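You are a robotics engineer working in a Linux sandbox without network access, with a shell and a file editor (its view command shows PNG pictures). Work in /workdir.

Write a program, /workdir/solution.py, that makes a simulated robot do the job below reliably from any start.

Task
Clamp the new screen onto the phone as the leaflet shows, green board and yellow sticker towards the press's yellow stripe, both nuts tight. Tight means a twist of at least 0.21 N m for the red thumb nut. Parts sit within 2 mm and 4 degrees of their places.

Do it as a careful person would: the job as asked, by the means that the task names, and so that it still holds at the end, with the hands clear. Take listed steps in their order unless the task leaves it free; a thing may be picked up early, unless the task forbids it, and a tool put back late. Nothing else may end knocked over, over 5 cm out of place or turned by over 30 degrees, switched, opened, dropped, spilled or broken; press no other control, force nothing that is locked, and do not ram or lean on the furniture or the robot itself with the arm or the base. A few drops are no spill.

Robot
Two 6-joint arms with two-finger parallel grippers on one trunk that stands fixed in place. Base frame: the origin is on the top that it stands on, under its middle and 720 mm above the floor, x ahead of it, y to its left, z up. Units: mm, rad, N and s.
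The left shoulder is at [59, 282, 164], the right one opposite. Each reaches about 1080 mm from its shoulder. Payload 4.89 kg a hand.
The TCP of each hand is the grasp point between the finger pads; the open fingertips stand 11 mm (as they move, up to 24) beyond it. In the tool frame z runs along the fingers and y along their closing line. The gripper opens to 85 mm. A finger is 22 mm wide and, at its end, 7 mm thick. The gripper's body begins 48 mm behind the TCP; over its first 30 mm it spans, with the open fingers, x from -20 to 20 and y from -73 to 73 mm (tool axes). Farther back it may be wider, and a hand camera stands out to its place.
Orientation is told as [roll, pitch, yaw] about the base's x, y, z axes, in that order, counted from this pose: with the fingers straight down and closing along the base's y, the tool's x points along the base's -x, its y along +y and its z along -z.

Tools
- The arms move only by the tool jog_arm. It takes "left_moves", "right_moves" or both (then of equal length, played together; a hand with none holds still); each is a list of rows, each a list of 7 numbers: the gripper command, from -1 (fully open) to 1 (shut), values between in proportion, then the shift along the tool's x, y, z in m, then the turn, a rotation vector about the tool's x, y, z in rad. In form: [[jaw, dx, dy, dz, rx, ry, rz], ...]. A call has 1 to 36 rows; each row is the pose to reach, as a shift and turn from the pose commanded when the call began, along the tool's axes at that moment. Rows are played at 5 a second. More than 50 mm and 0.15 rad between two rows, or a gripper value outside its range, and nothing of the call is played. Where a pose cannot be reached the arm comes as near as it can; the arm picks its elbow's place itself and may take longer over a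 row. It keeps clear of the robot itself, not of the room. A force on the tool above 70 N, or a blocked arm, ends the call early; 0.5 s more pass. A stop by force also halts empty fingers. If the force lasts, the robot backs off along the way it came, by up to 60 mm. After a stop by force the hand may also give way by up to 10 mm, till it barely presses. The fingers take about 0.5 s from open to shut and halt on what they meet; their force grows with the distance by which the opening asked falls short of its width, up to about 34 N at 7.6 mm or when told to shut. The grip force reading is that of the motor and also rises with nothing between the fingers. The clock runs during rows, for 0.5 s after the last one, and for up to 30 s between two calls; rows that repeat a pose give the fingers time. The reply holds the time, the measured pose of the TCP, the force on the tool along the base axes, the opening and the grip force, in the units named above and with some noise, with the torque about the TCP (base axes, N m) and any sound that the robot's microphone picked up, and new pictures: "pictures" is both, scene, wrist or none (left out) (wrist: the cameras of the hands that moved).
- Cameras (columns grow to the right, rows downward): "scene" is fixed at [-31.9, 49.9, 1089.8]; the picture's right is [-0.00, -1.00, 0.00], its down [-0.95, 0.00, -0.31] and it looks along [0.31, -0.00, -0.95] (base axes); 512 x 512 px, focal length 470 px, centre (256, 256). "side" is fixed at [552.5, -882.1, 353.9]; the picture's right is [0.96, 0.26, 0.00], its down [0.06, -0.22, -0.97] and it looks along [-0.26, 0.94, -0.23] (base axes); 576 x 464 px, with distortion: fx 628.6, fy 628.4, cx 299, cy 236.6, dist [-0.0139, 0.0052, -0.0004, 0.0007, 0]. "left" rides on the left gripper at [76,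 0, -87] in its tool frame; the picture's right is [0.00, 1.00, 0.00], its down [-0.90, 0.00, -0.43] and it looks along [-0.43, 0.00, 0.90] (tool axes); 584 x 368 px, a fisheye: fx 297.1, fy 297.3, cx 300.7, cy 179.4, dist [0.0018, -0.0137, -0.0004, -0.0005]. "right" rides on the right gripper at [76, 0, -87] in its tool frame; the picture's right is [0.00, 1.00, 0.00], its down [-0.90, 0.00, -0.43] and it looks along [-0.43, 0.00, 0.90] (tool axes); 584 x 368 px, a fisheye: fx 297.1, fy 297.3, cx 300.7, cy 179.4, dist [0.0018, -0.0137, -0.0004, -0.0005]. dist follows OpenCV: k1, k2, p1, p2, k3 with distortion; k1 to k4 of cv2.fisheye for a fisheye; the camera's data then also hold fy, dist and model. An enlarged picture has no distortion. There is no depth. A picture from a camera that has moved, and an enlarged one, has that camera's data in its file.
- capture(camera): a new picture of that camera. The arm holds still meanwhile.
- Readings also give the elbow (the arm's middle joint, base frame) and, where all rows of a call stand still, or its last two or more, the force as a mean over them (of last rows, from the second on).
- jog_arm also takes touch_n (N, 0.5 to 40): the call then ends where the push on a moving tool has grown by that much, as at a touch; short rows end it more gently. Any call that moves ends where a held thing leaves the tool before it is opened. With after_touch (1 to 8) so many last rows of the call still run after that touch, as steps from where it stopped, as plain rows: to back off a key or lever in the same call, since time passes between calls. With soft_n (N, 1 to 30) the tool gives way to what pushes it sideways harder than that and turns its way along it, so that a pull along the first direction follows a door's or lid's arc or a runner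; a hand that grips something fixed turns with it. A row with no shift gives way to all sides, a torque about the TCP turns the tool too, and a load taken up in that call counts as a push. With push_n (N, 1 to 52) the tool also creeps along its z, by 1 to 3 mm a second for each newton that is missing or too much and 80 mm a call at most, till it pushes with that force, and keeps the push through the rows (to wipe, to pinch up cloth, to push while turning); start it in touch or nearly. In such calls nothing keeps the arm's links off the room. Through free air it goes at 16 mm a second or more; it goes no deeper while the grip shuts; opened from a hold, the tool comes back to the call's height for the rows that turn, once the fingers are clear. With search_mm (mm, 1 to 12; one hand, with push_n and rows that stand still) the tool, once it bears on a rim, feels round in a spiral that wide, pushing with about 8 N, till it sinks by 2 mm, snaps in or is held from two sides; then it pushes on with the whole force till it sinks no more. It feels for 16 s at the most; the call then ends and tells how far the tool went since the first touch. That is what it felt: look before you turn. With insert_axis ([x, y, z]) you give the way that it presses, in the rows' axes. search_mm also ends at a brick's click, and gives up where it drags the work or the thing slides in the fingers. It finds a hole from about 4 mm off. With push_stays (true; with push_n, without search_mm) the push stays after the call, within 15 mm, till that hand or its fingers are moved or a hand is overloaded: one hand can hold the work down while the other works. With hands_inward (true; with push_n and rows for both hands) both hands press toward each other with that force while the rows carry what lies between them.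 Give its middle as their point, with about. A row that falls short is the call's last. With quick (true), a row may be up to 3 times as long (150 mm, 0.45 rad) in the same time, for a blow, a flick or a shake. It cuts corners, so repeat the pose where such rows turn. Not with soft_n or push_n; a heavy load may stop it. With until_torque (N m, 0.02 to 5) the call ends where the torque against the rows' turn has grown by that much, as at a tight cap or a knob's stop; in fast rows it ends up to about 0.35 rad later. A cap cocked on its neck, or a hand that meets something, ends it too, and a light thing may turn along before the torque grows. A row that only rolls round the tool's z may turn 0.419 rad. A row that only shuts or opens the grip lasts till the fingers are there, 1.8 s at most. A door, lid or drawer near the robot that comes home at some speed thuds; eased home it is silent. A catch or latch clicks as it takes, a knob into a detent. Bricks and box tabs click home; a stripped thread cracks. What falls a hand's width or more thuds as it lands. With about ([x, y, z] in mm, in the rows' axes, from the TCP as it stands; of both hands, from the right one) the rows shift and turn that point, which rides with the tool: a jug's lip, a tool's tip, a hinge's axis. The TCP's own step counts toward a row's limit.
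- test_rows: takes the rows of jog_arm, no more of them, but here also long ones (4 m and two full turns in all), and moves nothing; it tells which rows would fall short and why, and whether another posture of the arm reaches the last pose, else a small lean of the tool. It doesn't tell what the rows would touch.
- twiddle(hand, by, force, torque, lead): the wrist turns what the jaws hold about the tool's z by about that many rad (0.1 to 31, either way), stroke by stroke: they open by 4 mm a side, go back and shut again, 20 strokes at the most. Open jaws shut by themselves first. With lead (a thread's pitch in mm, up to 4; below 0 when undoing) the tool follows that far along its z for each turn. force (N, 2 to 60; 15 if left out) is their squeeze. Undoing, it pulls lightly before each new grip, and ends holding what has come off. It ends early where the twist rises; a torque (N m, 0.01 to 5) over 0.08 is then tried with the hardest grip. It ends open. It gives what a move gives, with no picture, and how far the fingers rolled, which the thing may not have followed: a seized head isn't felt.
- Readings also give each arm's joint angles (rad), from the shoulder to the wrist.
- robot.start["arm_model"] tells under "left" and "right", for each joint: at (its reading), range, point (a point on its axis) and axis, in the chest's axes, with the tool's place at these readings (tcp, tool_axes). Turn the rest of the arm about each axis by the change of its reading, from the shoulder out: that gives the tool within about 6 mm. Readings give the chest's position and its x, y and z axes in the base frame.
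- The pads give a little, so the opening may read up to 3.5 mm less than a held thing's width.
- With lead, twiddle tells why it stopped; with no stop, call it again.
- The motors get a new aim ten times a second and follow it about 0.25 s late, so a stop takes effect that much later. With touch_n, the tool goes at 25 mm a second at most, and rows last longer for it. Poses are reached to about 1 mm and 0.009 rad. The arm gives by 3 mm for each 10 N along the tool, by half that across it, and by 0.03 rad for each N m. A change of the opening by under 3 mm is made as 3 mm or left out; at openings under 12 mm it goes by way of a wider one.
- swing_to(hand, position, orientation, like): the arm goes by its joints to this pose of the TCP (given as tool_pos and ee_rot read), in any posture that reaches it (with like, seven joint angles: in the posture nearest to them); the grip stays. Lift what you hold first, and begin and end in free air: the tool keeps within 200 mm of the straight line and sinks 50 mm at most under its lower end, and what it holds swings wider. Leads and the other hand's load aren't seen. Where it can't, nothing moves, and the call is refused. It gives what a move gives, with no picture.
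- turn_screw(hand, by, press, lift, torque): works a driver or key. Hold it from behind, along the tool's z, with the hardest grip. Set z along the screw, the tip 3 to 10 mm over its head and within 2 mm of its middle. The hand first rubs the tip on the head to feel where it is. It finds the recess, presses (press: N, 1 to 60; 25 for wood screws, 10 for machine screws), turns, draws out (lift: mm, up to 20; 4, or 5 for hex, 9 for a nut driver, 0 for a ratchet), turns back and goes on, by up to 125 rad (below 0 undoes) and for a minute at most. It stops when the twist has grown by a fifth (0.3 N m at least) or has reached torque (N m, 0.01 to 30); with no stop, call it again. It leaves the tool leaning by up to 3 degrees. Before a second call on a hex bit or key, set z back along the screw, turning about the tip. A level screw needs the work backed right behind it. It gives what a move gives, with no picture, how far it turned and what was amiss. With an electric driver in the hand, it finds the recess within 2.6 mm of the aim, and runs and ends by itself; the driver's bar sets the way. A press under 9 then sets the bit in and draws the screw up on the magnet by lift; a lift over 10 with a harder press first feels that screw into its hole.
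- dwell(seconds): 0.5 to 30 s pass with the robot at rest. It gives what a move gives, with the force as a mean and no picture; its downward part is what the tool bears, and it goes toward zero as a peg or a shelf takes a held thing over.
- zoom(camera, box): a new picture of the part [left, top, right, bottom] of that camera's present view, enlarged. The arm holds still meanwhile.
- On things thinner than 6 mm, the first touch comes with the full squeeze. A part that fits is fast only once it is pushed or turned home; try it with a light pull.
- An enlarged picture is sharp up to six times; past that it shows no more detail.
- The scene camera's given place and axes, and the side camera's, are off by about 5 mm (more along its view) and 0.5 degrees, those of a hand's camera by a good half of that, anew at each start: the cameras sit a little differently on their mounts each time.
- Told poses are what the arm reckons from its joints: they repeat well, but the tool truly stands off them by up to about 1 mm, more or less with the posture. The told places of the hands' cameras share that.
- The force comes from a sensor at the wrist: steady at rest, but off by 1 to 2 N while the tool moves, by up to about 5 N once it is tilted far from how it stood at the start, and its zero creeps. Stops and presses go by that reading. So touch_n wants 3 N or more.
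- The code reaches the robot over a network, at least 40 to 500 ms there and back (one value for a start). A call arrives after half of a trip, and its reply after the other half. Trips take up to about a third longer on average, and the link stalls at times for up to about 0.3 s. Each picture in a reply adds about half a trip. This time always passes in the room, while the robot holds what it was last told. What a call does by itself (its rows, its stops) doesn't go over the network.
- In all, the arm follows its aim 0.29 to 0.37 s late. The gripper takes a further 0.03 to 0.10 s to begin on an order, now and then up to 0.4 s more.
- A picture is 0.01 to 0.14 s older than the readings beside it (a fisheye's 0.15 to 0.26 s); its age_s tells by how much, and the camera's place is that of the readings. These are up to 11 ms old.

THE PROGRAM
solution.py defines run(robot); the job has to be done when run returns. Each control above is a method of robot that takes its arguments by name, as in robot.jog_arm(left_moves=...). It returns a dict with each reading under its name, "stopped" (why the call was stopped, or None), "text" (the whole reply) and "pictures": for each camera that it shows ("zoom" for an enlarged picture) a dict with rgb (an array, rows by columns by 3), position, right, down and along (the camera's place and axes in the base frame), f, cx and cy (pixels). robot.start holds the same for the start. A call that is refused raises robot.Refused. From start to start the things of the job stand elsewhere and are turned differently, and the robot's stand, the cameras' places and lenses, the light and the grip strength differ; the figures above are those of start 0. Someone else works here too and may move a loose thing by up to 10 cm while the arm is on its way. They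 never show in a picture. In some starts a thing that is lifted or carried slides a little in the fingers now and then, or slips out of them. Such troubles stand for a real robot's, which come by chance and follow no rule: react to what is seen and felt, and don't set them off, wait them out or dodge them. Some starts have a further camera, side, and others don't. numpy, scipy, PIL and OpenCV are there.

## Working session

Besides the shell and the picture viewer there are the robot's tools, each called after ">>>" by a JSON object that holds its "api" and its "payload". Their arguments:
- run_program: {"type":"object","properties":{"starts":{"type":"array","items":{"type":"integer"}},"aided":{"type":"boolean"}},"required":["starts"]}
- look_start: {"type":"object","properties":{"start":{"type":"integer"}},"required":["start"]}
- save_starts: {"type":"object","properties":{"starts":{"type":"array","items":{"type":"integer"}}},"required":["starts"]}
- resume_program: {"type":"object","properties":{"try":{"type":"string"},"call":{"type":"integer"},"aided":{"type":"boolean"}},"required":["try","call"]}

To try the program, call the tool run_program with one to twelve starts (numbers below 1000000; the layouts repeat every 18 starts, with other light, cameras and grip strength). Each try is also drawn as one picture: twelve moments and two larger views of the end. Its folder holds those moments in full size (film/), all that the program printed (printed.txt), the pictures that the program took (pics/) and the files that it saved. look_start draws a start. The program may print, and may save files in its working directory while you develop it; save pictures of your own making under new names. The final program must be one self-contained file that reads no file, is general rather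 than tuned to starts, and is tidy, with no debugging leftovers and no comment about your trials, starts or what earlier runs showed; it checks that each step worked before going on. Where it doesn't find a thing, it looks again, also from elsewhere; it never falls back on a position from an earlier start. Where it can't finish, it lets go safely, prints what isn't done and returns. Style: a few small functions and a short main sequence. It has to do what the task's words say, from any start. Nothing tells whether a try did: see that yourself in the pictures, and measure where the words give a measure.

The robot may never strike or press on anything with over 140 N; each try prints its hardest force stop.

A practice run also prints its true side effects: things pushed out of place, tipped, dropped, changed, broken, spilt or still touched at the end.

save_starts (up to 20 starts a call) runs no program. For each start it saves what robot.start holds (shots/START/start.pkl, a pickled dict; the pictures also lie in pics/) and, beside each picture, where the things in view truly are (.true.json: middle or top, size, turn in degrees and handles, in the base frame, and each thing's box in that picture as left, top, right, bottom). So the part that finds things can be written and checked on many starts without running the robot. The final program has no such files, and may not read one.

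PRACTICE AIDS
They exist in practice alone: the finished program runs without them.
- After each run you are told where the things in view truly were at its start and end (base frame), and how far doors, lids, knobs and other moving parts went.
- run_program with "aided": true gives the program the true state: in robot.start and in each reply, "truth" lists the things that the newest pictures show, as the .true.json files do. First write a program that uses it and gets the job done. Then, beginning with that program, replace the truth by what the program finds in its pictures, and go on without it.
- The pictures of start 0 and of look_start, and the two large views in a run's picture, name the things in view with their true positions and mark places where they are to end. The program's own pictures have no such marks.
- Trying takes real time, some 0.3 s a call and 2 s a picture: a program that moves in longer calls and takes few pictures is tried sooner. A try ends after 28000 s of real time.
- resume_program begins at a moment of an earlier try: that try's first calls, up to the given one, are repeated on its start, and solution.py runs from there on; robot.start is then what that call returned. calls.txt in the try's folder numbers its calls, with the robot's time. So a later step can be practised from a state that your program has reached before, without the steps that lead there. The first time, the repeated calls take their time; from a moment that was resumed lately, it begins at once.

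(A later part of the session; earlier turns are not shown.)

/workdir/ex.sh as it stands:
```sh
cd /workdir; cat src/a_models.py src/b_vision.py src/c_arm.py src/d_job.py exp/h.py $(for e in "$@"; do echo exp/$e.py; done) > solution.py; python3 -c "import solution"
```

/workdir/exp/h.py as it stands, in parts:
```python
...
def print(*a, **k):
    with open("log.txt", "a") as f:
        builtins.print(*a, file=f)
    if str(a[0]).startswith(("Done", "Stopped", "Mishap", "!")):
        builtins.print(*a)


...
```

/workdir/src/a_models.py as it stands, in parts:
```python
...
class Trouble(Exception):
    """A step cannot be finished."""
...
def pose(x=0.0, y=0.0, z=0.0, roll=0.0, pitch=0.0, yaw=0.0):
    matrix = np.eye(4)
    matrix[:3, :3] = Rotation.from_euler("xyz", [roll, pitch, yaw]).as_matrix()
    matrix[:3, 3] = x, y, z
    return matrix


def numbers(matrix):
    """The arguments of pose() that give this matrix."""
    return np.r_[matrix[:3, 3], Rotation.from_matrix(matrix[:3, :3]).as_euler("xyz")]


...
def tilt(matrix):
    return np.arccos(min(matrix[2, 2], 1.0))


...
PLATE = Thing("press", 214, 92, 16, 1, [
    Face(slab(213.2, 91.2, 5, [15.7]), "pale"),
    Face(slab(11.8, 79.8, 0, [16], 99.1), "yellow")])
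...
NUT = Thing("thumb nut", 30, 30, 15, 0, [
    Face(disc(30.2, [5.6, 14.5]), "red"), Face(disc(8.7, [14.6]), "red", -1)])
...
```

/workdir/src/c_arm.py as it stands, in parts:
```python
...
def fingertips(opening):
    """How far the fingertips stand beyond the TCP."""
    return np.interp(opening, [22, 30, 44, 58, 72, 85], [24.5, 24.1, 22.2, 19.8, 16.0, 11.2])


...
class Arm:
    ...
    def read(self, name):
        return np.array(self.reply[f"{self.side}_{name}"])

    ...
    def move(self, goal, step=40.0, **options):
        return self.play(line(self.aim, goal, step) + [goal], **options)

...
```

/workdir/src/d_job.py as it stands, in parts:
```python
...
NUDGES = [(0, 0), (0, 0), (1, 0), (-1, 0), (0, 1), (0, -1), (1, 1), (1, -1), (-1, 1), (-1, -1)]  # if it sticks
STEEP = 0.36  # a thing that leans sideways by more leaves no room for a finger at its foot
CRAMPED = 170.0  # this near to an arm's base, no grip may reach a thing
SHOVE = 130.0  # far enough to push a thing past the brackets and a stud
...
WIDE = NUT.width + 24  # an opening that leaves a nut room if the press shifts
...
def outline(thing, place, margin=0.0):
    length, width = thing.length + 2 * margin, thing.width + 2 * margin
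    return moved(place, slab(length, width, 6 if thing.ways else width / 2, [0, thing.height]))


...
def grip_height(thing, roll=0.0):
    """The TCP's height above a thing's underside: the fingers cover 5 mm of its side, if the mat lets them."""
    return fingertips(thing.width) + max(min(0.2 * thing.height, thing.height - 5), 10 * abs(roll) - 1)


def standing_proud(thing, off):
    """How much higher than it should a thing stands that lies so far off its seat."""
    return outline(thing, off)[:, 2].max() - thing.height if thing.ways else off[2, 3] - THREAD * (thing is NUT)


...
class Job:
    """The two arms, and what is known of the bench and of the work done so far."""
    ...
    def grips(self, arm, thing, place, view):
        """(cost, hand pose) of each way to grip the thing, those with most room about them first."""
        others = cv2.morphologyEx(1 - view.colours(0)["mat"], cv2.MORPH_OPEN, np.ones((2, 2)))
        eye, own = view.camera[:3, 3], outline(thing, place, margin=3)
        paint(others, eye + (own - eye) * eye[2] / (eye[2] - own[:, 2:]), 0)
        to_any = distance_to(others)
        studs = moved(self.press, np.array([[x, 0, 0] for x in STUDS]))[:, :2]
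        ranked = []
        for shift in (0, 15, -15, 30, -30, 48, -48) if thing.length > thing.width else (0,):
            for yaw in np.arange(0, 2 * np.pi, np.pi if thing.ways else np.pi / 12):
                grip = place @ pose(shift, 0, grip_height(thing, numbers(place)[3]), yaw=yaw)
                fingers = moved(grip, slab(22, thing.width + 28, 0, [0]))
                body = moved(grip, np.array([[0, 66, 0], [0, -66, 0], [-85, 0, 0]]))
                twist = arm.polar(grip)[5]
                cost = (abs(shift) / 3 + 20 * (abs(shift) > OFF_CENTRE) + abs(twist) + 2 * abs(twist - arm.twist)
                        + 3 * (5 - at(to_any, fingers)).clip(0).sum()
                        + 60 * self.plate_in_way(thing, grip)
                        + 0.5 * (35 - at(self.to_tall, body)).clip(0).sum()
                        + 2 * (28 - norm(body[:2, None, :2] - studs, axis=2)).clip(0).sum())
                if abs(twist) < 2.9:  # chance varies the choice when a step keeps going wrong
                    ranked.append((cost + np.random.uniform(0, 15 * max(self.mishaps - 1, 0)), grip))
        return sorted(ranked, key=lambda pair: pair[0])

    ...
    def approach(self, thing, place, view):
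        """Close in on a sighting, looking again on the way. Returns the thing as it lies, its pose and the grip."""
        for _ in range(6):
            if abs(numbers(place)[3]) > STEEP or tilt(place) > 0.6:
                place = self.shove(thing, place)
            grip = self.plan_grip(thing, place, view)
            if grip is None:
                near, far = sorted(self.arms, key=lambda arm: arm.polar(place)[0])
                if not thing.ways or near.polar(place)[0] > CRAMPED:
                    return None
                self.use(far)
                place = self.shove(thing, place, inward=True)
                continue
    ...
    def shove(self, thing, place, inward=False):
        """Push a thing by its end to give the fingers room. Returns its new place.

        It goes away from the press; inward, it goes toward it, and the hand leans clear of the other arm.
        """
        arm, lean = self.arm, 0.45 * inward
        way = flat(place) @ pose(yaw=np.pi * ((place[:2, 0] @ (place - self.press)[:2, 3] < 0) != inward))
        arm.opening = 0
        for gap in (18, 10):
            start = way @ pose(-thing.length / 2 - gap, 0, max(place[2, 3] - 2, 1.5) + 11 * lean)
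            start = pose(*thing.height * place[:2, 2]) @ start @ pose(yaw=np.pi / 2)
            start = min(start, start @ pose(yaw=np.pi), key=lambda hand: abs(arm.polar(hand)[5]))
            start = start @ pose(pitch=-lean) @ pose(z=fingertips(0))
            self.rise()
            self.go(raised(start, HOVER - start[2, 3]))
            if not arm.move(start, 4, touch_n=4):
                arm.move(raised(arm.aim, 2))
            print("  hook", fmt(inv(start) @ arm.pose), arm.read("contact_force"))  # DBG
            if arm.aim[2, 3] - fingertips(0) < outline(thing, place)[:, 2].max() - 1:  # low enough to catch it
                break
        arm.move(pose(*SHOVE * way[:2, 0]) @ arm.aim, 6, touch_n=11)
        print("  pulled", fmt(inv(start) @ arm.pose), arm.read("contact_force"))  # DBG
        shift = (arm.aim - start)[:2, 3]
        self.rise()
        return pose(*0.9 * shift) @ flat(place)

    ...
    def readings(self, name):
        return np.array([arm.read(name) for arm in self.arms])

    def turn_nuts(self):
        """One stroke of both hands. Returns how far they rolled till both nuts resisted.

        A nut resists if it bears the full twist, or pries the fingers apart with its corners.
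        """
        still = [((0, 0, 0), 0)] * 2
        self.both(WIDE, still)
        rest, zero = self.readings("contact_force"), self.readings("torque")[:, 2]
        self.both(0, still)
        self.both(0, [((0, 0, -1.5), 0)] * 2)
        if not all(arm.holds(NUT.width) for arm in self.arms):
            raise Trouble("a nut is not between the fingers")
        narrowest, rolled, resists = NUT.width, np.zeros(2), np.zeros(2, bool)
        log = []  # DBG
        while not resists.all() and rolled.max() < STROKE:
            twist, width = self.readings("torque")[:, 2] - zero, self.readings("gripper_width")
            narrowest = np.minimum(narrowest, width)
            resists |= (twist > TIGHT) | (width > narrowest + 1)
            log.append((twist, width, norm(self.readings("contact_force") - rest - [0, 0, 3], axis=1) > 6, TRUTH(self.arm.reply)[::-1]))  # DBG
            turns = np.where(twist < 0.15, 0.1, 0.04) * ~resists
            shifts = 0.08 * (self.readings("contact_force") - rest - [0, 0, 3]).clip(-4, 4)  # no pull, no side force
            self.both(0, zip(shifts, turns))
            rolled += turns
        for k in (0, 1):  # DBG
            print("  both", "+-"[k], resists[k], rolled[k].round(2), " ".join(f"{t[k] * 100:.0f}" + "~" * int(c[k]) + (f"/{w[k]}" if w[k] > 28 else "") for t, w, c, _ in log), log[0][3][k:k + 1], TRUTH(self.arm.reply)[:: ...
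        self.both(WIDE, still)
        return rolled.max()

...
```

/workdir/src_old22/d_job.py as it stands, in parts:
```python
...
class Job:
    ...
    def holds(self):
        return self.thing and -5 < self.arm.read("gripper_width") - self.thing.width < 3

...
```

```bash
cd /workdir; sed -n 137,260p runs/080_start104/log.txt | cut -c1-240
```

```text
  press [-0.30 -0.71 -0.04 | -0.03 -0.04 -0.28] 0.91
  seated [-0.57 -0.05 0.11 | 0.29 -0.80 -0.00] 0.82
===== thumb nut 677.6
saved 7 at call 282
  sighting [340.00 -198.00 0.00 | 0.00 0.00 0.00] 0.88
  plan right 3 0
  hover right [('[338.85 -199.98 -0.23 | -0.06 0.04 -2.57]', 0.81), ('[338.89 -199.99 -0.32 | -0.02 -0.11 4.98]', 0.8), ('[338.88 -199.96 -0.35 | 0.04 -0.09 4.79]', 0.77)]
  posture 0 0.96 [339.08 -199.93 0.19 | -0.06 -0.10 0.04]
  low [339.18 -200.27 0.24 | -0.12 0.08 -1.40] 0.96
  grip [0.36 -0.07 -27.46 | -0.04 -0.05 104.91] 29.6 18.5 [ 0.1 -0.1  0.4]
  in hand [0.11 -0.14 -27.38 | 0.16 -0.04 -0.00] 0.94 29.6 
  in hand [0.07 -0.15 -27.35 | 0.27 0.01 0.00] 0.94 29.6 
  press [-0.04 1.49 -0.18 | -0.01 0.02 0.09] 0.91
  in hand [0.05 -0.11 -27.31 | 0.36 0.15 0.00] 0.92 29.6 
  in hand [0.02 -0.09 -27.27 | 0.45 0.24 0.00] 0.87 29.6 
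  press [-0.38 -0.41 0.05 | -0.01 0.00 0.10] 0.93
  KEY 306 jog_arm stopped in row 10 (right hand) the force on the tool changed by as much as was asked; the commanded pose now lies on the row's line, as far along as the tool got
  in hand [-0.16 -0.06 -27.16 | 0.47 0.04 0.00] 0.88 29.6 
  down False [-0.29 -0.44 7.70 | -0.04 -0.08 -0.23] [0.2 0.3 0.5] [-0.01  0.02  0.  ]
  press [-0.49 -0.28 -0.04 | 0.00 0.02 0.00] 0.93
  seated [0.01 -0.00 7.47 | 0.35 -0.27 -0.00] 0.87
  press [0.13 -0.29 -0.03 | -0.01 0.01 0.07] 0.93
  seated [-0.24 -0.09 7.72 | 0.10 -0.12 -0.00] 0.85
  nut right [0.04 0.12 -0.10 | -0.00 0.01 0.01] 0.81 64.5
  stroke True 5.5 [ 0.2 -0.1  0. ] [ 0.07 -0.01  0.  ] []
  nut right [0.00 0.08 -0.30 | -0.00 0.00 0.00] 0.8 63.41
  stroke True 5.5 [ 0.4 -0.2  3.1] [-0.07  0.03  0.02] []
  nut right [0.02 -0.05 -0.03 | -0.00 0.00 0.00] 0.81 62.31
  stroke True 5.5 [ 0.8 -0.1 -0.1] [-0.01  0.05  0.  ] []
  nut right [-0.28 0.02 0.00 | 0.00 -0.01 -0.00] 0.76 61.22
  stroke True 5.5 [ 0.8  0.1 -0.3] [-0.01  0.    0.  ] []
  nut right [-0.09 -0.08 0.02 | -0.01 0.01 -0.01] 0.78 60.12
  stroke True 5.5 [ 0.8  0.  -0.1] [0.04 0.02 0.  ] []
  nut right [0.11 0.01 -0.08 | -0.00 0.01 -0.00] 0.79 59.03
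  stroke True 5.5 [-0.1 -0.1  3. ] [-0.03  0.03  0.04] []
  nut right [-0.09 0.10 -0.23 | -0.01 0.01 0.00] 0.8 57.94
  stroke True 3.93 [-0.1  0.2 -0.1] [ 0.    0.05 -0.03] []
  nut right [-0.11 0.13 0.10 | -0.00 0.00 0.00] 0.68 57.16
===== thumb nut 826.6
saved 8 at call 363
  sighting [244.00 -172.00 0.00 | 0.00 0.00 0.00] 0.87
  plan right 3 0
  hover right [('[244.27 -173.78 -0.40 | 0.18 -0.18 -6.01]', 0.75), ('[244.36 -173.78 -0.23 | 0.05 -0.23 2.14]', 0.74), ('[244.27 -173.78 -0.43 | 0.19 -0.18 -5.37]', 0.74)]
  posture 0 0.93 [244.36 -174.00 -0.02 | -0.07 -0.02 -0.38]
  low [244.15 -173.59 0.07 | 0.17 -0.10 -0.43] 0.96
  grip [0.59 0.33 -27.23 | -0.12 0.19 -179.98] 30.0 22.9 [ 0.2 -0.1 -0.2]
  in hand [0.61 -0.01 -26.86 | -0.00 -0.55 -0.00] 0.86 30.0 
  in hand [0.58 -0.02 -26.85 | -0.15 -0.48 -0.00] 0.94 30.0 
  press [0.81 -0.15 0.02 | -0.00 0.00 0.31] 0.94
  in hand [0.68 -0.04 -26.96 | -0.26 -0.52 -0.00] 0.95 29.6 
  in hand [0.68 -0.08 -26.95 | -0.38 -0.53 -0.00] 0.91 29.6 
  press [-0.23 -0.33 0.01 | -0.04 -0.05 -0.29] 0.92
  KEY 388 jog_arm stopped in row 10 (right hand) the force on the tool changed by as much as was asked; the commanded pose now lies on the row's line, as far along as the tool got
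  in hand [0.87 -0.17 -27.23 | -0.36 -0.86 0.00] 0.95 29.6 
  down False [0.16 -0.33 7.42 | 0.12 -0.39 -0.18] [ 0.8  0.1 -0.4] [-0.01  0.06  0.  ]
  press [-0.25 -0.55 -0.17 | -0.03 -0.05 -0.42] 0.92
  seated [0.04 -0.25 7.31 | 0.03 -0.11 -0.00] 0.92
  press [-0.18 0.23 -0.02 | -0.04 -0.03 0.06] 0.92
  seated [-0.07 -0.32 7.58 | 0.07 -0.14 -0.00] 0.85
  nut right [0.26 -0.11 0.32 | -0.00 0.00 -0.01] 0.88 64.5
  stroke True 5.5 [-3.4 -0.7  1. ] [-0.02  0.13  0.03] []
  nut right [-0.42 0.06 0.47 | -0.00 -0.00 -0.01] 0.85 63.41
  stroke True 5.5 [ 0.7 -3.7  0.3] [-0.01  0.1   0.01] []
  nut right [-0.21 -0.04 0.11 | 0.00 -0.00 -0.00] 0.87 62.31
  stroke True 5.5 [ 0.1 -1.1  3. ] [0.03 0.06 0.04] []
  nut right [-0.09 -0.37 0.36 | 0.00 -0.01 -0.01] 0.79 61.22
  stroke True 5.5 [-0.1 -0.1 -0.2] [-0.01  0.02  0.01] []
  nut right [-0.06 0.18 0.22 | -0.00 0.01 -0.02] 0.87 60.12
  stroke True 5.5 [ 0.4 -0.2 -0.1] [-0.02  0.   -0.02] []
  nut right [-0.08 -0.21 0.27 | -0.00 0.01 -0.01] 0.83 59.03
  stroke True 5.5 [ 0.5 -0.1  0. ] [0.03 0.07 0.  ] []
  nut right [0.22 -0.04 0.18 | -0.00 0.02 0.00] 0.77 57.94
  stroke True 3.93 [-6.2 -0.8  0.8] [0.03 0.2  0.03] []
  nut right [0.34 -0.30 0.19 | 0.01 0.00 -0.01] 0.73 57.16
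saved 9 at call 445
  nut left [-0.31 -0.79 -0.16 | 0.00 -0.01 0.02] 0.69 57.0
  nut right [-0.60 -0.45 0.59 | 0.01 -0.00 -0.01] 0.74 57.0
  both + True 2.08 -5/29.6 -2/29.6 -5/29.6 0/29.6 -3/29.6 1/29.6 1/29.6 2/29.6 3/29.6 2/29.2 -1/28.9 -6 3 1 4 2 10 11 24 11~ 11/28.3 15~/28.3 16~/28.9 9/28.9 [] []
  both - True 1.88 0 2 3 3 3 4 3 2 4 4 6 11 6 17 5 9 15 20~ 26~ 14 15/28.3 18/28.3 18~/28.3 16~/28.9 [] []
  nut left [-0.72 -0.47 -0.19 | -0.00 -0.01 -0.00] 0.62 57.0
  nut right [0.02 0.05 0.08 | 0.00 0.00 -0.00] 0.69 57.0
  both + True 0.94 5~/30.0 -5/29.6 -1/29.2 -4/28.9 4~ 22 17 16 17 27 19 14 13~/28.3 13~/28.9 [] []
  both - True 0.58 -4/29.2 -10/28.3 11~ 19 11~ 18/28.3 14/28.3 10/28.9 14/28.3 26~/28.3 10 8 12 9~ [] []
  nut left [0.37 3.26 -0.43 | -0.01 -0.01 0.00] 0.67 57.0
  nut right [-7.52 1.67 0.35 | -0.01 -0.00 0.00] 0.68 57.0
  STOP 536 jog_arm stopped in row 2 (right hand): the held thing left the tool; the commanded pose is now the measured one
  KEY 536 jog_arm stopped in row 2 (right hand) the held thing left the tool; the commanded pose is now the measured one
  both + True 0.68 10 21~ 17 17 10~ 25~/28.3 16~ 20 21 12 10/28.3 23~/28.9 20/28.9 25~/28.9 18~/28.3 8 9 15 13 15~ 17 7 9 4 19~ 6~ 7~ 6~ 7~ 17~ 3~ [] []
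  both - False 2.8 8/29.6 8~/29.6 9/30.0 9/29.6 -2~/29.2 -9~/28.3 3~ 23~ 25~ 19~ 11~ 25~/28.3 13/28.3 16~ 10~ 0 0 1 1 1 -1 1 0 1 1 1 1 1 1 0 1 [] []
  nut left [2.33 0.35 0.66 | 0.00 0.01 -0.01] 0.1 57.0
  nut right [0.00 0.00 0.00 | 0.00 0.00 0.00] 0.0 57.0
Stopped: a nut is not between the fingers. Not done: tighten the nuts.
```

View /workdir/runs/080_start104/film.png

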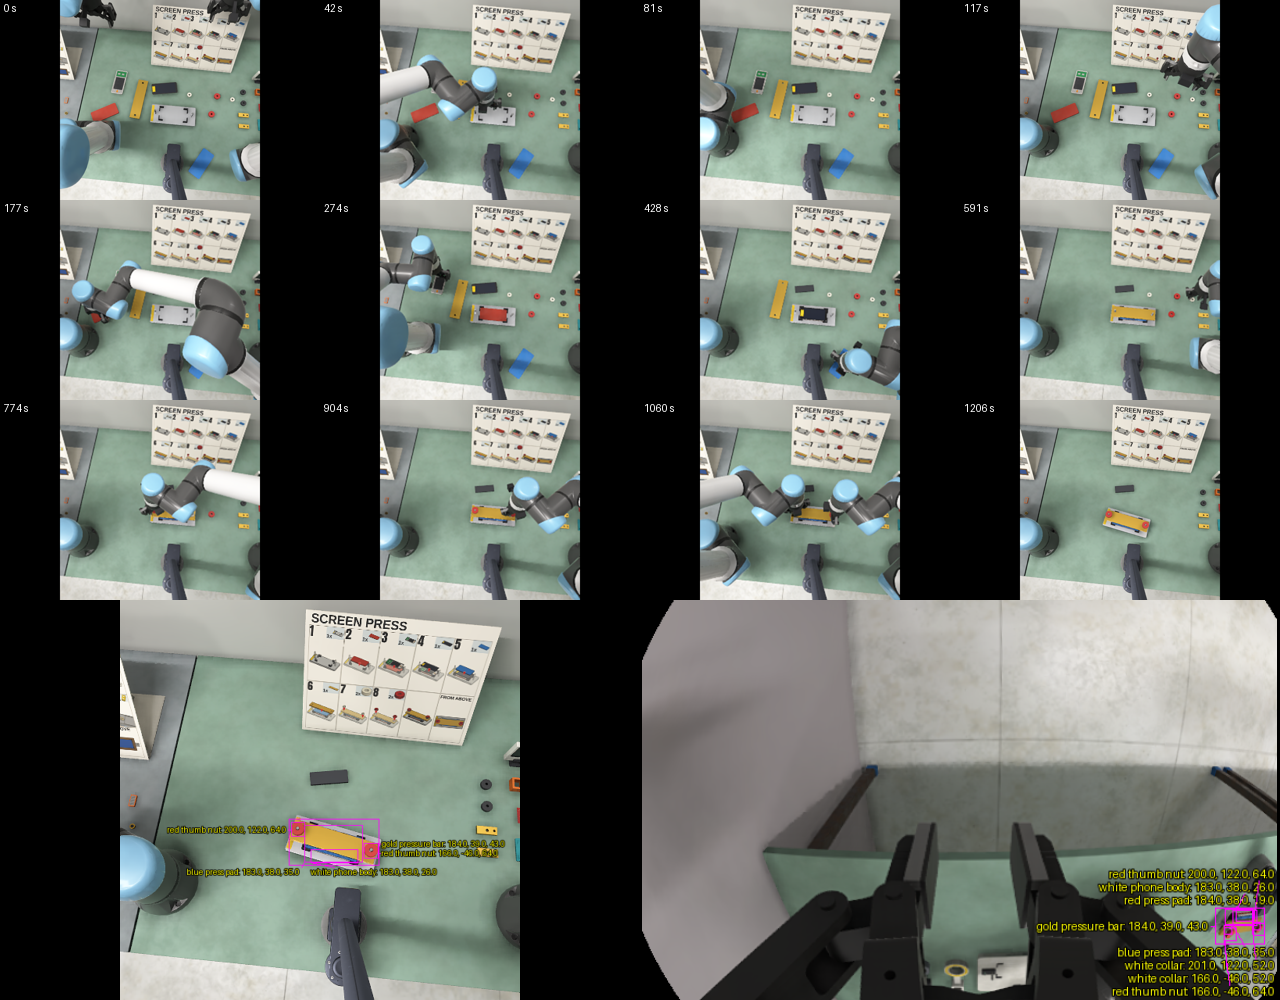

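```bash
cd /workdir; ls runs/080_start104 | head -30; ls runs/080_start104/pics | tail -8; sed -n '515,556p' runs/080_start104/calls.txt | cut -c1-220
```

```text
calls.txt
film
film.png
log.txt
pics
printed.txt
solution.py
state_0.pkl
state_1.pkl
state_2.pkl
state_3.pkl
state_4.pkl
state_5.pkl
state_6.pkl
state_7.pkl
state_8.pkl
state_9.pkl
567_zoom.json
567_zoom.png
570_zoom.json
570_zoom.png
609_zoom.json
609_zoom.png
611_zoom.json
611_zoom.png
515 1099.1 s jog_arm
516 1100.6 s jog_arm
517 1100.9 s zoom
518 1102.5 s jog_arm
519 1103.8 s jog_arm
520 1105.5 s jog_arm
521 1106.8 s jog_arm
522 1108.1 s jog_arm
523 1109.6 s jog_arm
524 1111.7 s jog_arm
525 1113.0 s jog_arm
526 1114.3 s jog_arm
527 1116.3 s jog_arm
528 1117.5 s jog_arm
529 1118.8 s jog_arm
530 1120.1 s jog_arm
531 1121.4 s jog_arm
532 1122.7 s jog_arm
533 1124.0 s jog_arm
534 1125.3 s jog_arm
535 1127.1 s jog_arm
536 1128.9 s jog_arm
537 1130.2 s jog_arm
538 1131.4 s jog_arm
539 1132.8 s jog_arm
540 1134.0 s jog_arm
541 1135.3 s jog_arm
542 1136.6 s jog_arm
543 1137.9 s jog_arm
544 1139.2 s jog_arm
545 1140.5 s jog_arm
546 1141.8 s jog_arm
547 1143.0 s jog_arm
548 1144.3 s jog_arm
549 1145.6 s jog_arm
550 1146.9 s jog_arm
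551 1148.2 s jog_arm
552 1149.5 s jog_arm
553 1152.0 s jog_arm
554 1153.5 s jog_arm
555 1153.8 s zoom
556 1156.9 s jog_arm
```

```bash
cd /workdir; for d in runs/080_* runs/072_*; do echo "$d: $(grep -c 'both +' $d/log.txt) strokes; max shifts: $(grep -E '^  nut (left|right)' $d/log.txt | awk '$NF==57.0' | sed 's/[][]//g' | awk '{d=sqrt($3*$3+$4*$4); printf "%.1f ", d}')"; done
```

```text
runs/080_start100: 3 strokes; max shifts: 1.2 0.6 0.9 0.7 0.2 0.2 
runs/080_start101: 0 strokes; max shifts: 
runs/080_start102: 3 strokes; max shifts: 0.6 0.5 0.7 0.6 0.3 0.3 
runs/080_start103: 3 strokes; max shifts: 0.3 0.4 0.4 0.7 0.0 0.3 
runs/080_start104: 3 strokes; max shifts: 0.8 0.8 0.9 0.1 3.3 7.7 2.4 0.0 
runs/080_start105: 3 strokes; max shifts: 0.2 0.3 0.6 0.3 0.3 0.4 
runs/080_start91: 3 strokes; max shifts: 1.3 0.7 0.4 0.4 0.5 0.0 
runs/080_start92: 3 strokes; max shifts: 0.1 0.5 0.6 1.0 0.3 0.1 
runs/080_start96: 3 strokes; max shifts: 0.7 0.6 0.6 0.7 0.4 0.1 
runs/080_start97: 3 strokes; max shifts: 0.3 0.7 0.6 0.3 0.2 0.3 
runs/080_start98: 3 strokes; max shifts: 1.0 0.9 0.5 0.3 0.1 1.0 
runs/080_start99: 3 strokes; max shifts: 0.9 0.2 0.6 0.4 0.4 0.5 
runs/072_start60: 3 strokes; max shifts: 0.9 0.7 0.2 1.5 0.4 1.1 
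runs/072_start77: 3 strokes; max shifts: 1.3 1.3 0.5 0.3 0.4 0.7 
runs/072_start78: 3 strokes; max shifts: 0.5 1.0 0.3 0.3 0.5 0.9 
runs/072_start85: 3 strokes; max shifts: 0.3 0.4 0.5 0.8 0.3 0.3 
runs/072_start88: 3 strokes; max shifts: 0.7 0.3 0.5 1.0 0.5 0.3 
runs/072_start89: 3 strokes; max shifts: 0.9 0.7 0.5 1.2 0.3 0.2 
runs/072_start90: 3 strokes; max shifts: 1.1 0.5 0.6 0.7 0.2 0.4 
runs/072_start91: 8 strokes; max shifts: 1.4 0.3 2.5 0.5 1.2 0.6 0.1 0.2 0.8 0.3 0.6 1.3 0.5 0.7 0.6 0.4 
runs/072_start92: 0 strokes; max shifts: 
runs/072_start93: 3 strokes; max shifts: 2.1 0.7 0.5 0.2 0.2 0.4 
runs/072_start94: 3 strokes; max shifts: 1.2 0.1 0.4 1.1 0.4 0.3 
runs/072_start95: 3 strokes; max shifts: 1.0 0.8 0.3 0.3 0.2 0.1 
```

```bash
cd /workdir; for d in runs/080_start{100,102,103,105,91,92,96,97,98,99} runs/072_start{60,77,93,94}; do echo "$d grip $(grep '^  grip' $d/log.txt | tail -1 | awk '{print $10}')"; grep 'both [+-]' $d/log.txt | sed 's/\[\]//g; s#/29\.[0-9]##g; s#/30\.[0-9]##g' | cut -c1-150; done
```

```text
runs/080_start100 grip 30.4
  both + True 2.24 -1 2 2 2 3 5 2 4 5 5 8 7 10 17 16 7 25 22 19 29 29 21 24 21 17 13 -1/28.5 28 29 22 34 29 48/28.1  
  both - True 1.54 3 5 4 4 3 4 5 5 5 5 8 12 14 18 18 25 19 31 17 36 10 6 14 16 -2 9 -2 11 4 20 0 4 -4  
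  both + True 0.14 7/28.9 30/28.9 53  
  both - True 0.04 24/28.1 49/28.1 18/28.1  
  both + True 0.1 -8 53/28.1  
  both - True 0.04 15 40~  
runs/080_start102 grip 21.9
  both + True 1.66 0 3 3 2 3 3 4 5 9 10 12 18 12 8/28.8 20/28.1 20/28.1 22 18 27 32 32 29 40  
  both - True 1.56 -3 0 2 2 2 4 3 4 10 9 14 10 20 24 23 27 32 32 34 29 33 36 26  
  both + True 0.1 -11/28.3 38  
  both - True 0.1 -6/28.1 58/28.1  
  both + True 0.1 -4/28.3 40  
  both - True 0.1 -23/28.1 49  
runs/080_start103 grip 19.9
  both + True 1.66 -1 1 2 2 2 3 2 4 6 9 11 12 13 2/28.9 10/28.1 22 24 28 29 38 14/28.1 5/28.1  
  both - True 1.8 0 2 3 3 3 3 3 4 5 8 10 13 14 19 17 16 16 12 10 -2/28.5 25 36  
  both + True 0.1 -7~/28.5 36 20 19 6 -3  
  both - True 0.32 -10 5/28.9 17/28.1 29 32 36/28.1  
  both + True 0.18 -11/28.5 30 34 39/28.1 25/28.1 10/28.1  
  both - True 0.38 0 10 2/28.9 19/28.1 33 35/28.1  
runs/080_start105 grip 37.2
  both + True 1.26 -1 3 4 4 4 6 7 7 11 13 13 22 25 29 30 40 21  
  both - True 1.24 3 3 1 2 2 2 6 6 11 15 14 26 22 25 27 27 39  
  both + True 0.56 10 27 24 17 14 3/28.9 8 33 41  
  both - True 0.48 -2 22 15 12 7 -11 39 23 20  
  both + True 0.58 0 34 26 20 23 20 15 12 -14/28.9 18 47  
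  both - True 0.52 -2 26 21 18 14 7 -11/28.3 38 25 27 18  
runs/080_start91 grip 25.5
  both + True 1.44 0/28.9 3/28.9 2/28.9 2/28.9 2/28.5 2/28.5 4/28.5 6/28.5 11/28.5 8/28.5 11/28.5 13/28.5 22/28.5 21/28.5 27/28.5 30/28.5 24/28.5 30/2
  both - True 1.76 1 6 7 6 6 3 9 10 14 11 16 22 19 15 26 28 33 28 31 20 22 21 20 15 11/28.9 10/28.1 36  
  both + True 0.62 18 33 29 33 18 30 24 20 13 12 -5/28.5 41  
  both - True 0.2 -9 3/28.5 45 17 25 15 15 -3 -7 -11 -8 -6  
  both + True 0.1 8 37 15 25  
  both - True 0.24 1 9/28.9 15 44  
runs/080_start92 grip 31.4
  both + True 2.12 -2 3 2 1 2 3 3 3 4 4 2 -2~ 5 0 3 -2~ 7 2 -7/28.3 16~ 18 10 33~ 36~ 29 8~ 24 15 14  
  both - True 2.56 -1 3 3 4 4 2 3 4 2 -3 2 4 1 -1 -2 1 0 2 0 5 11 8 6 21 13 24 27 29 46  
  both + True 0.1 7 41 8  
  both - True 0.2 -11 -6/28.3 46  
  both + True 0.1 4 41 12  
  both - True 0.2 -4 -5/28.3 42  
runs/080_start96 grip 26.2
  both + True 1.34 -3 3 2 5 2 4 4 7 9 18 11 13 25 17 28 31 27 40 23 19  
  both - True 1.66 -1 2 3 3 2 2 4 5 6 5 7 8 14 18 11 28 24 14 27 41  
  both + True 0.08 20 30 36  
  both - True 0.1 -8 45 32  
  both + True 0.1 8 37  
  both - True 0.1 -13/28.3 39  
runs/080_start97 grip 26.6
  both + True 1.98 4 2 2 3 3 3 5 5 8 10 11 14 19 17 17 23 29 26 26 26 21 23 15 15 11 2/28.9 8 37  
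  both - True 1.4 0 4 3 4 3 5 5 6 9 10 12 18 17 13 22 32 28 42 11 18 13 14 14 16 6 14 13 17  
  both + True 0.44 -7 19 8 5 -10/28.6 35  
  both - True 0.14 11 35 41 16 7 6  
  both + True 0.48 -9 22 15 12 3 -8 35  
  both - True 0.08 19/28.9 35/28.9 43/28.9 21/28.9 17/28.9 10/28.9 7/28.9  
runs/080_start98 grip 33.6
  both + True 1.66 3 4 5 4 5 6 6 7 11 18 20 17 16 21 23 17 20 17 11 -1/28.4 27 26 24 34 29 36  
  both - True 1.5 0 0 1 1 1 -8 1 6 6 10 8 18 18 16 18 21 23 26 28 33 33 36 9 15 10 14  
  both + True 0.1 -15 42 6 9 3 -5 10 19  
  both - True 0.52 7 25 23 16 10 -2 -17 49  
  both + True 0.14 -13~/28.4 33 40  
  both - True 0.04 15 36 18  
runs/080_start99 grip 35.4
  both + True 1.94 -2 3 3 2 1 2 1 4 6 7 9 14 18 16 24 22 28 33 32 28 29 21 20 14 2 -13 41  
  both - True 1.58 -1 2 2 2 2 2 2 4 4 4 9 11 16 11 23 22 21 31 27 26 43 11 15 11 10 3 11  
  both + True 0.38 0 17 11 0/28.8 29 44  
  both - True 0.1 -6 39 14 21 10 5  
  both + True 0.4 12 13 6 -10 37  
  both - True 0.1 -14/28.4 42 23 17 12  
runs/072_start60 grip 21.1
  both + True 1.52 -4 1 -1 2 2 1 4 4 4 6 14 12 24 19 35 20 20 33 23 26 37 27 20 20 7  
  both - True 2.04 -3 2 1 2 1 2 2 4 5 6 6 8 13 14 21 17 16 11 5 -6/28.3 32 22 13 29 44  
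  both + True 0.04 21/28.3 39/28.7 30/28.7 13/28.7 13/28.7 25/28.7 23/28.7  
  both - True 0.48 8 22 13 13 3/28.7 34 40  
  both + True 0.14 13/28.3 33 37 19 27 9 19 13  
  both - True 0.52 8 23 16 17 14 6/28.7 -2 50  
runs/072_start77 grip 17.0
  both + True 1.84 -3 3 2 -1 2 3 0 3 1 7 13 16 13 13 3/28.9 18/28.1 21 15 30 31 29 25 29 25 32/28.1 43/28.1 29/28.1 21/28.1  
  both - True 1.92 -1 4 5 4 4 6 7 7 8 9 12 17 13 19 18 19 25 19 19 16 15 11 -7/28.1 31 34 33 20/28.1 42/28.1  
  both + True 0.3 3 8/28.9 7/28.1 47 41 -2  
  both - True 0.38 -9 15 16 10 -2/28.1 42  
  both + True 0.3 -17 12 -4/28.4 38 5 15  
  both - True 0.38 4 18 17 10 -3/28.4 41  
runs/072_start93 grip 21.3
  both + True 1.94 1 2 0 0 0 -1 0 3 3 3 7 9 14 19 17 18 12 10 2/28.9 -3/28.1 26 28 27 36  
  both - True 1.84 1 2 3 1 1 3 3 2 5 7 13 18 13 21 18 13 12 9/28.9 -1/28.1 23 24 32 38 23  
  both + True 0.4 -9 12 10 -1/28.1 38  
  both - True 0.3 -9 6 -3/28.1 37/28.1 17/28.1  
  both + True 0.44 -8 15 14 8/28.9 6/28.1 46  
  both - True 0.34 -6 7 2/28.4 32 42 18  
runs/072_start94 grip 31.8
  both + True 1.24 -1 2 2 4 2 6 10 9 13 11 20 17 24 26 26 30/28.1 39/28.1 21/28.1 14/28.1 13/28.1 11/28.1 13/28.1  
  both - True 1.8 2 3 2 2 5 4 5 6 8 5 8 15 15 14 13 3 -10/28.5 20 14 22 26/28.1 35/28.1  
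  both + True 0.5 3 14 12 -2/28.9 -3/28.1 38/28.1  
  both - True 0.32 -9 -7/28.9 22 28/28.1 34/28.1 48/28.1  
  both + True 0.52 12 27 24 20 7 -1/28.9 -7/28.1 45  
  both - True 0.3 -6 9 -9/28.5 43 10 18 16 7  
```

```bash
cd /workdir; sed -n 10,75p runs/080_start101/log.txt | cut -c1-230; cat exp/t.py
```

```text
cal right [272.97 60.33 -0.00 | -0.14 -0.15 89.93] 0.84 [-76.44 -1.01 89.35 | 154.26 -0.01 89.96]
===== red pad 163.3
saved 0 at call 44
  sighting [60.00 214.00 0.00 | 0.00 0.00 160.00] 0.89
  plan right 3 0
  hover right [('[59.10 215.08 0.32 | -0.07 -0.00 160.08]', 1.0), ('[59.10 215.08 0.32 | -0.07 -0.00 160.08]', 1.0), ('[59.10 215.08 0.32 | -0.07 0.00 160.09]', 1.0)]
  low [59.10 215.08 0.32 | -0.07 -0.00 160.08] 0.0
  plan right 1 0
  hover right [('[68.84 142.57 -0.26 | -1.16 -0.30 154.97]', 0.85), ('[68.84 142.56 -0.26 | -1.16 -0.29 154.97]', 0.85)]
  plan right 1 0
  hover right [('[69.13 142.73 0.30 | -0.28 0.02 155.07]', 1.0), ('[69.13 142.73 0.30 | -0.28 0.03 155.07]', 1.0), ('[69.14 142.74 0.28 | -0.83 -0.03 155.07]', 1.0)]
  low [68.81 142.64 0.13 | -0.25 0.14 155.10] 1.0
  grip [0.33 0.69 -21.97 | 0.16 0.02 0.12] 56.0 29.5 [-0.6 -0.7  3.7]
  in hand [0.13 0.29 -21.63 | 0.18 -0.08 0.04] 0.9 56.0 
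  in hand [0.06 0.28 -21.60 | 0.19 -0.08 0.03] 0.91 56.0 
  press [0.19 0.43 -0.40 | -0.05 -0.05 -0.10] 0.69
  in hand [0.18 0.29 -21.74 | 0.21 -0.16 0.07] 0.82 56.0 
  STOP 71 jog_arm stopped in row 4 (right hand): the held thing left the tool; the commanded pose is now the measured one
  KEY 71 jog_arm heard thud
  KEY 71 jog_arm stopped in row 4 (right hand) the held thing left the tool; the commanded pose is now the measured one
Mishap: the red pad is not in the fingers.
  TROUBLE the red pad is not in the fingers None
  sighting [286.00 68.00 0.00 | 0.00 0.00 90.00] 0.53
  plan right 94 0
  hover right [('[283.77 60.26 26.31 | -23.91 -0.78 90.12]', 0.81), ('[283.76 60.24 26.83 | -24.20 -0.34 90.11]', 0.81), ('[283.77 60.23 26.96 | -24.48 -0.28 90.10]', 0.81)]
  KEY 92 jog_arm stopped in row 12 (right hand) the force on the tool changed by as much as was asked; the commanded pose now lies on the row's line, as far along as the tool got
  hook [-0.06 0.42 51.99 | -0.11 0.29 -0.01] [ 0.1 -0.2  0.4]
  KEY 96 jog_arm stopped in row 13 (right hand) the force on the tool changed by as much as was asked; the commanded pose now lies on the row's line, as far along as the tool got
  hook [0.02 0.12 45.69 | -0.00 -0.17 -0.01] [-0.1 -0.1  0.3]
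  pulled [0.24 -130.48 45.59 | -0.00 -0.17 -0.01] [-0.2  0.   0.2]
  plan right 69 -15
  hover right [('[283.94 65.56 24.99 | -23.08 0.58 89.92]', 0.52), ('[283.94 65.57 24.98 | -23.07 0.59 89.92]', 0.51), ('[283.94 65.89 24.64 | -22.75 0.54 89.93]', 0.51)]
  KEY 107 jog_arm stopped in row 13 (right hand) the force on the tool changed by as much as was asked; the commanded pose now lies on the row's line, as far along as the tool got
  hook [0.62 0.38 47.01 | -0.23 0.00 0.31] [-0.2  2.7  0.5]
  KEY 111 jog_arm stopped in row 21 (right hand) the force on the tool changed by as much as was asked; the commanded pose now lies on the row's line, as far along as the tool got
  hook [-0.39 -0.72 15.51 | 0.11 -0.17 0.08] [ 0.1 -0.2 -0.2]
  pulled [0.43 129.48 15.01 | 0.11 -0.17 0.19] [-0.6 -0.7  0. ]
  plan left 24 15
  hover left [('[282.66 58.35 25.62 | -22.56 -0.80 90.36]', 0.49), ('[282.65 58.35 25.61 | -22.60 -0.79 90.37]', 0.49), ('[282.65 58.40 25.67 | -22.66 -0.76 90.37]', 0.49)]
  KEY 129 jog_arm stopped in row 12 (left hand) the force on the tool changed by as much as was asked; the commanded pose now lies on the row's line, as far along as the tool got
  hook [0.06 -0.46 51.28 | -0.11 0.11 -0.07] [0.7 1.  0.3]
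  KEY 133 jog_arm stopped in row 21 (left hand) the force on the tool changed by as much as was asked; the commanded pose now lies on the row's line, as far along as the tool got
  hook [0.21 -0.06 16.18 | -0.11 0.11 -0.07] [ 3.2 -1.3 -1.8]
  pulled [0.29 -129.96 15.68 | -0.11 0.11 -0.07] [0.3 1.5 0.3]
  plan left 14 -30
  hover left []
  sighting [286.00 62.00 0.00 | 0.00 0.00 90.00] 0.52
  plan left 93 0
  hover left [('[282.01 62.69 26.11 | -23.04 0.76 90.47]', 0.81), ('[282.01 62.69 26.16 | -23.00 0.68 90.47]', 0.81), ('[282.01 62.69 26.13 | -23.06 0.76 90.47]', 0.81)]
  KEY 154 jog_arm stopped in row 12 (left hand) the force on the tool changed by as much as was asked; the commanded pose now lies on the row's line, as far along as the tool got
  hook [0.46 -0.35 51.89 | 0.00 0.17 0.04] [ 0.8  0.4 -0.2]
  KEY 158 jog_arm stopped in row 13 (left hand) the force on the tool changed by as much as was asked; the commanded pose now lies on the row's line, as far along as the tool got
  hook [-0.57 0.26 45.89 | 0.00 -0.40 0.04] [1.4 0.3 0.6]
  pulled [0.10 129.76 45.49 | 0.00 -0.40 0.04] [0.1 0.  0. ]
  plan left 53 0
  hover left [('[282.30 57.95 24.95 | -22.21 -0.47 90.48]', 0.51), ('[282.30 58.08 25.05 | -22.33 -0.51 90.47]', 0.5), ('[282.30 58.09 25.07 | -22.38 -0.52 90.46]', 0.5)]
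  KEY 169 jog_arm stopped in row 12 (left hand) the force on the tool changed by as much as was asked; the commanded pose now lies on the row's line, as far along as the tool got
  hook [0.05 0.01 51.65 | 0.00 -0.11 0.21] [ 1.   0.5 -0.7]
  KEY 173 jog_arm stopped in row 21 (left hand) the force on the tool changed by as much as was asked; the commanded pose now lies on the row's line, as far along as the tool got
  hook [0.18 -0.09 15.15 | 0.00 0.29 -0.19] [ 1.7  0.8 -0.1]
  KEY 175 jog_arm stopped in row 3 (left hand) the force on the tool changed by as much as was asked; the commanded pose now lies on the row's line, as far along as the tool got
  pulled [-0.05 -3.19 14.55 | 0.00 0.23 0.04] [ 0.2  0.6 -0.8]
  plan left 104 0
  hover left [('[281.10 59.80 26.02 | -22.99 0.86 90.40]', 0.82), ('[281.10 59.81 26.05 | -23.01 0.86 90.40]', 0.82), ('[281.10 59.81 26.19 | -22.93 0.72 90.40]', 0.82)]
  KEY 182 jog_arm stopped in row 12 (left hand) the force on the tool changed by as much as was asked; the commanded pose now lies on the row's line, as far along as the tool got
  hook [0.22 0.13 51.78 | 0.00 0.00 -0.12] [ 1.2 -0.1 -1.1]


CUM, LAST, JOB = {}, {}, []


def track(reply):
    t = reply.get("truth") or []
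    if not JOB:
        return
    job = JOB[0]
    bar = [e["yaw"] for e in t if e["name"] == "gold pressure bar"]
    if bar:
        LAST["bar"] = bar[0]
    for e in t:
        if "red thumb" in e["name"] and 60 < e["centre"][2] < 74 and "bar" in LAST and apart(pose(*e["centre"]), job.press) < 100:
            k = "+" if e["centre"][1] > job.press[1, 3] else "-"
            if k not in CUM and not LAST.get("on"):
                continue
            a = e["yaw"] - LAST["bar"]
            CUM[k] = CUM[k] + (LAST[k] - a + 135) % 360 - 135 if k in CUM else 0
            LAST[k] = a


_arrived, _turn_nuts, _run_down, _withdraw, _wind_up = Arm.arrived, Job.turn_nuts, Job.run_down, Job.withdraw, wind_up


def arrived(self, reply, goal):
    track(reply)
    return _arrived(self, reply, goal)


def turn_nuts(self):
    r = _turn_nuts(self)
    print("-> stroke", {k: round(v) for k, v in CUM.items()})
    return r


def run_down(self, seat):
    JOB[:] = [self]
    LAST["on"] = True
    _run_down(self, seat)
    LAST["on"] = False
    print("-> down", {k: round(v) for k, v in CUM.items()})


def withdraw(self):
    _withdraw(self)
    print("-> end", {k: round(v) for k, v in CUM.items()})


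Arm.arrived, Job.turn_nuts, Job.run_down, Job.withdraw = arrived, turn_nuts, run_down, withdraw
```

View /workdir/runs/080_start101/film.png

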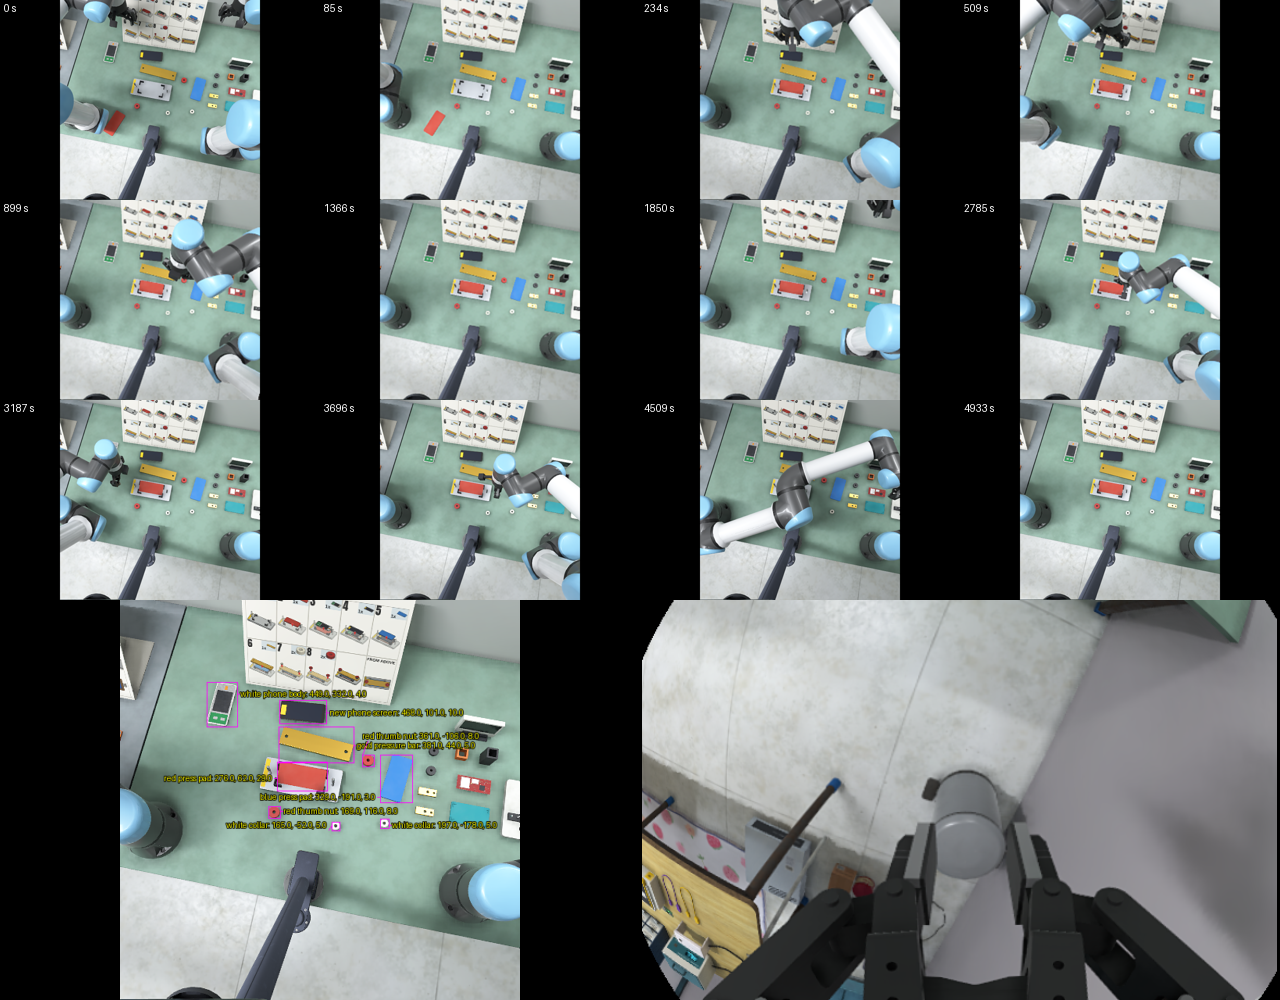

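```bash
cd /workdir; cp -r src src_old80; python3 - <<'EOF'
import re
p='src/d_job.py'; s=open(p).read()
def rep(a,b):
    global s
    assert s.count(a)==1,(s.count(a),a)
    s=s.replace(a,b)
rep('''STEEP = 0.36  # a thing that leans sideways by more leaves no room for a finger at its foot''',
    '''STEEP = 0.3  # a thing that leans sideways by more leaves room only for an upright finger at its foot''')
rep('''def standing_proud(thing, off):''','''def grip_on(thing, place, shift, yaw):
    """The hand's pose for a grip so far from a thing's middle. It leans with the thing, unless that is steep."""
    roll = numbers(place)[3]
    if abs(roll) < STEEP:
        return place @ pose(shift, 0, grip_height(thing, roll), yaw=yaw)
    foot = (thing.width * abs(np.sin(roll)) + thing.height * np.cos(roll)) / 2
    return place @ pose(shift, 0, thing.height / 2, -roll) @ pose(z=fingertips(thing.width) + 1.5 - foot, yaw=yaw)


def standing_proud(thing, off):''')
rep('''grip = place @ pose(shift, 0, grip_height(thing, numbers(place)[3]), yaw=yaw)''','''grip = grip_on(thing, place, shift, yaw)''')
rep('''            if abs(numbers(place)[3]) > STEEP or tilt(place) > 0.6:
''','''            on_mat = outline(thing, place)[:, 2].min() < PLATE.height / 2
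            if on_mat and (abs(numbers(place)[3]) > STEEP or tilt(place) > 0.6):
''')
rep('''  # low enough to catch it
                break
        arm.move(pose(*SHOVE * way[:2, 0]) @ arm.aim, 6, touch_n=11)
''','''  # low enough to catch it
                arm.move(pose(*SHOVE * way[:2, 0]) @ arm.aim, 6, touch_n=11)
                break
''')
rep('''        if not all(arm.holds(NUT.width) for arm in self.arms):
            raise Trouble("a nut is not between the fingers")
        narrowest,''','''        narrowest,''')
rep('''            twist, width = self.readings("torque")[:, 2] - zero, self.readings("gripper_width")
''','''            if not all(arm.holds(NUT.width) for arm in self.arms):
                self.both(WIDE, still)
                raise Trouble("a nut is not between the fingers")
            twist, width = self.readings("torque")[:, 2] - zero, self.readings("gripper_width")
''')
open(p,'w').write(s)
EOF
sed -i 's/^STEEP = 0.3  /STEEP = 0.36  /' src/d_job.py
cat > exp/c.py <<'EOF'


_both = Job.both
BASE = {}


def both(self, opening, steps):
    steps = list(steps)
    _both(self, opening, steps)
    t = self.arms[0].reply.get("truth") or []
    nuts = sorted([e for e in t if "red thumb" in e["name"] and e["centre"][2] > 50], key=lambda e: -e["centre"][1])
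    bar = [e for e in t if e["name"] == "gold pressure bar"]
    out = f"B {self.robot.count} op{opening:.0f} "
    for k, arm in enumerate(self.arms):
        out += f"| F{np.round(arm.read('contact_force')).astype(int).tolist()} T{arm.read('torque')[2]:.2f} w{arm.read('gripper_width')} g{arm.read('grip_force'):.0f} yaw{np.degrees(arm.read('ee_rot')[2]):.0f} "
        if len(nuts) == 2:
            out += f"d{np.round(np.array(nuts[k]['centre']) - arm.read('tool_pos'), 0).astype(int).tolist()[:2]} n{nuts[k]['yaw']} "
    if bar:
        out += f"| bar {bar[0]['centre']} {bar[0]['yaw']}"
    print(out.replace(", ", ","))


Job.both = both
EOF
bash ex.sh c
```

```text
(no output)
```

>>> {"api": "resume_program", "payload": {"try": "080_start104", "call": 445, "aided": true}}

```text
start 104: the program ran to its end; ended at 1174 s after 105 calls; force stops 0; side effects: none; picture: runs/081_start104/film.png
truly, at the start (base frame, mm): red press pad middle [204.0, 342.0, 3.0], turned -60.0 degrees; white phone body middle [372.0, 296.0, 4.0], turned 175.0 degrees; new phone screen middle [357.0, 64.0, 10.0], turned -80.0 degrees; blue press pad middle [13.0, -134.0, 3.0], turned 148.0 degrees; gold pressure bar middle [291.0, 185.0, 5.0], turned -6.0 degrees; white collar middle [331.0, -278.0, 5.0], turned -76.0 degrees; white collar middle [336.0, -64.0, 5.0], turned 85.0 degrees; red thumb nut middle [244.0, -174.0, 8.0], turned 142.0 degrees; red thumb nut middle [339.0, -201.0, 8.0], turned 172.0 degrees; screen press leaflet middle [579.0, -66.0, 133.0], turned -91.0 degrees; black thumb nut middle [373.0, -330.0, 8.0], turned -90.0 degrees; small white monitor middle [455.0, -435.0, 43.0], turned -90.0 degrees; screen rest middle [357.0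, 64.0, 4.0], turned -80.0 degrees; black thumb nut middle [315.0, -330.0, 8.0], turned -90.0 degrees; monitor rest middle [455.0, -435.0, 9.0], turned -90.0 degrees; short orange spacer middle [380.0, -407.0, 10.0], turned -90.0 degrees
truly, at the end (base frame, mm): red press pad middle [208.0, 10.0, 19.0], turned -96.0 degrees; white phone body middle [208.0, 10.0, 26.0], turned -96.0 degrees; new phone screen middle [208.0, 10.0, 30.0], turned -96.0 degrees; blue press pad middle [208.0, 10.0, 35.0], turned 84.0 degrees; gold pressure bar middle [208.0, 11.0, 43.0], turned -96.0 degrees; white collar middle [217.0, 96.0, 52.0], turned 9.0 degrees; white collar middle [199.0, -75.0, 52.0], turned -74.0 degrees; red thumb nut middle [199.0, -75.0, 64.0], turned 144.0 degrees; red thumb nut middle [217.0, 96.0, 64.0], turned -51.0 degrees
Done
```

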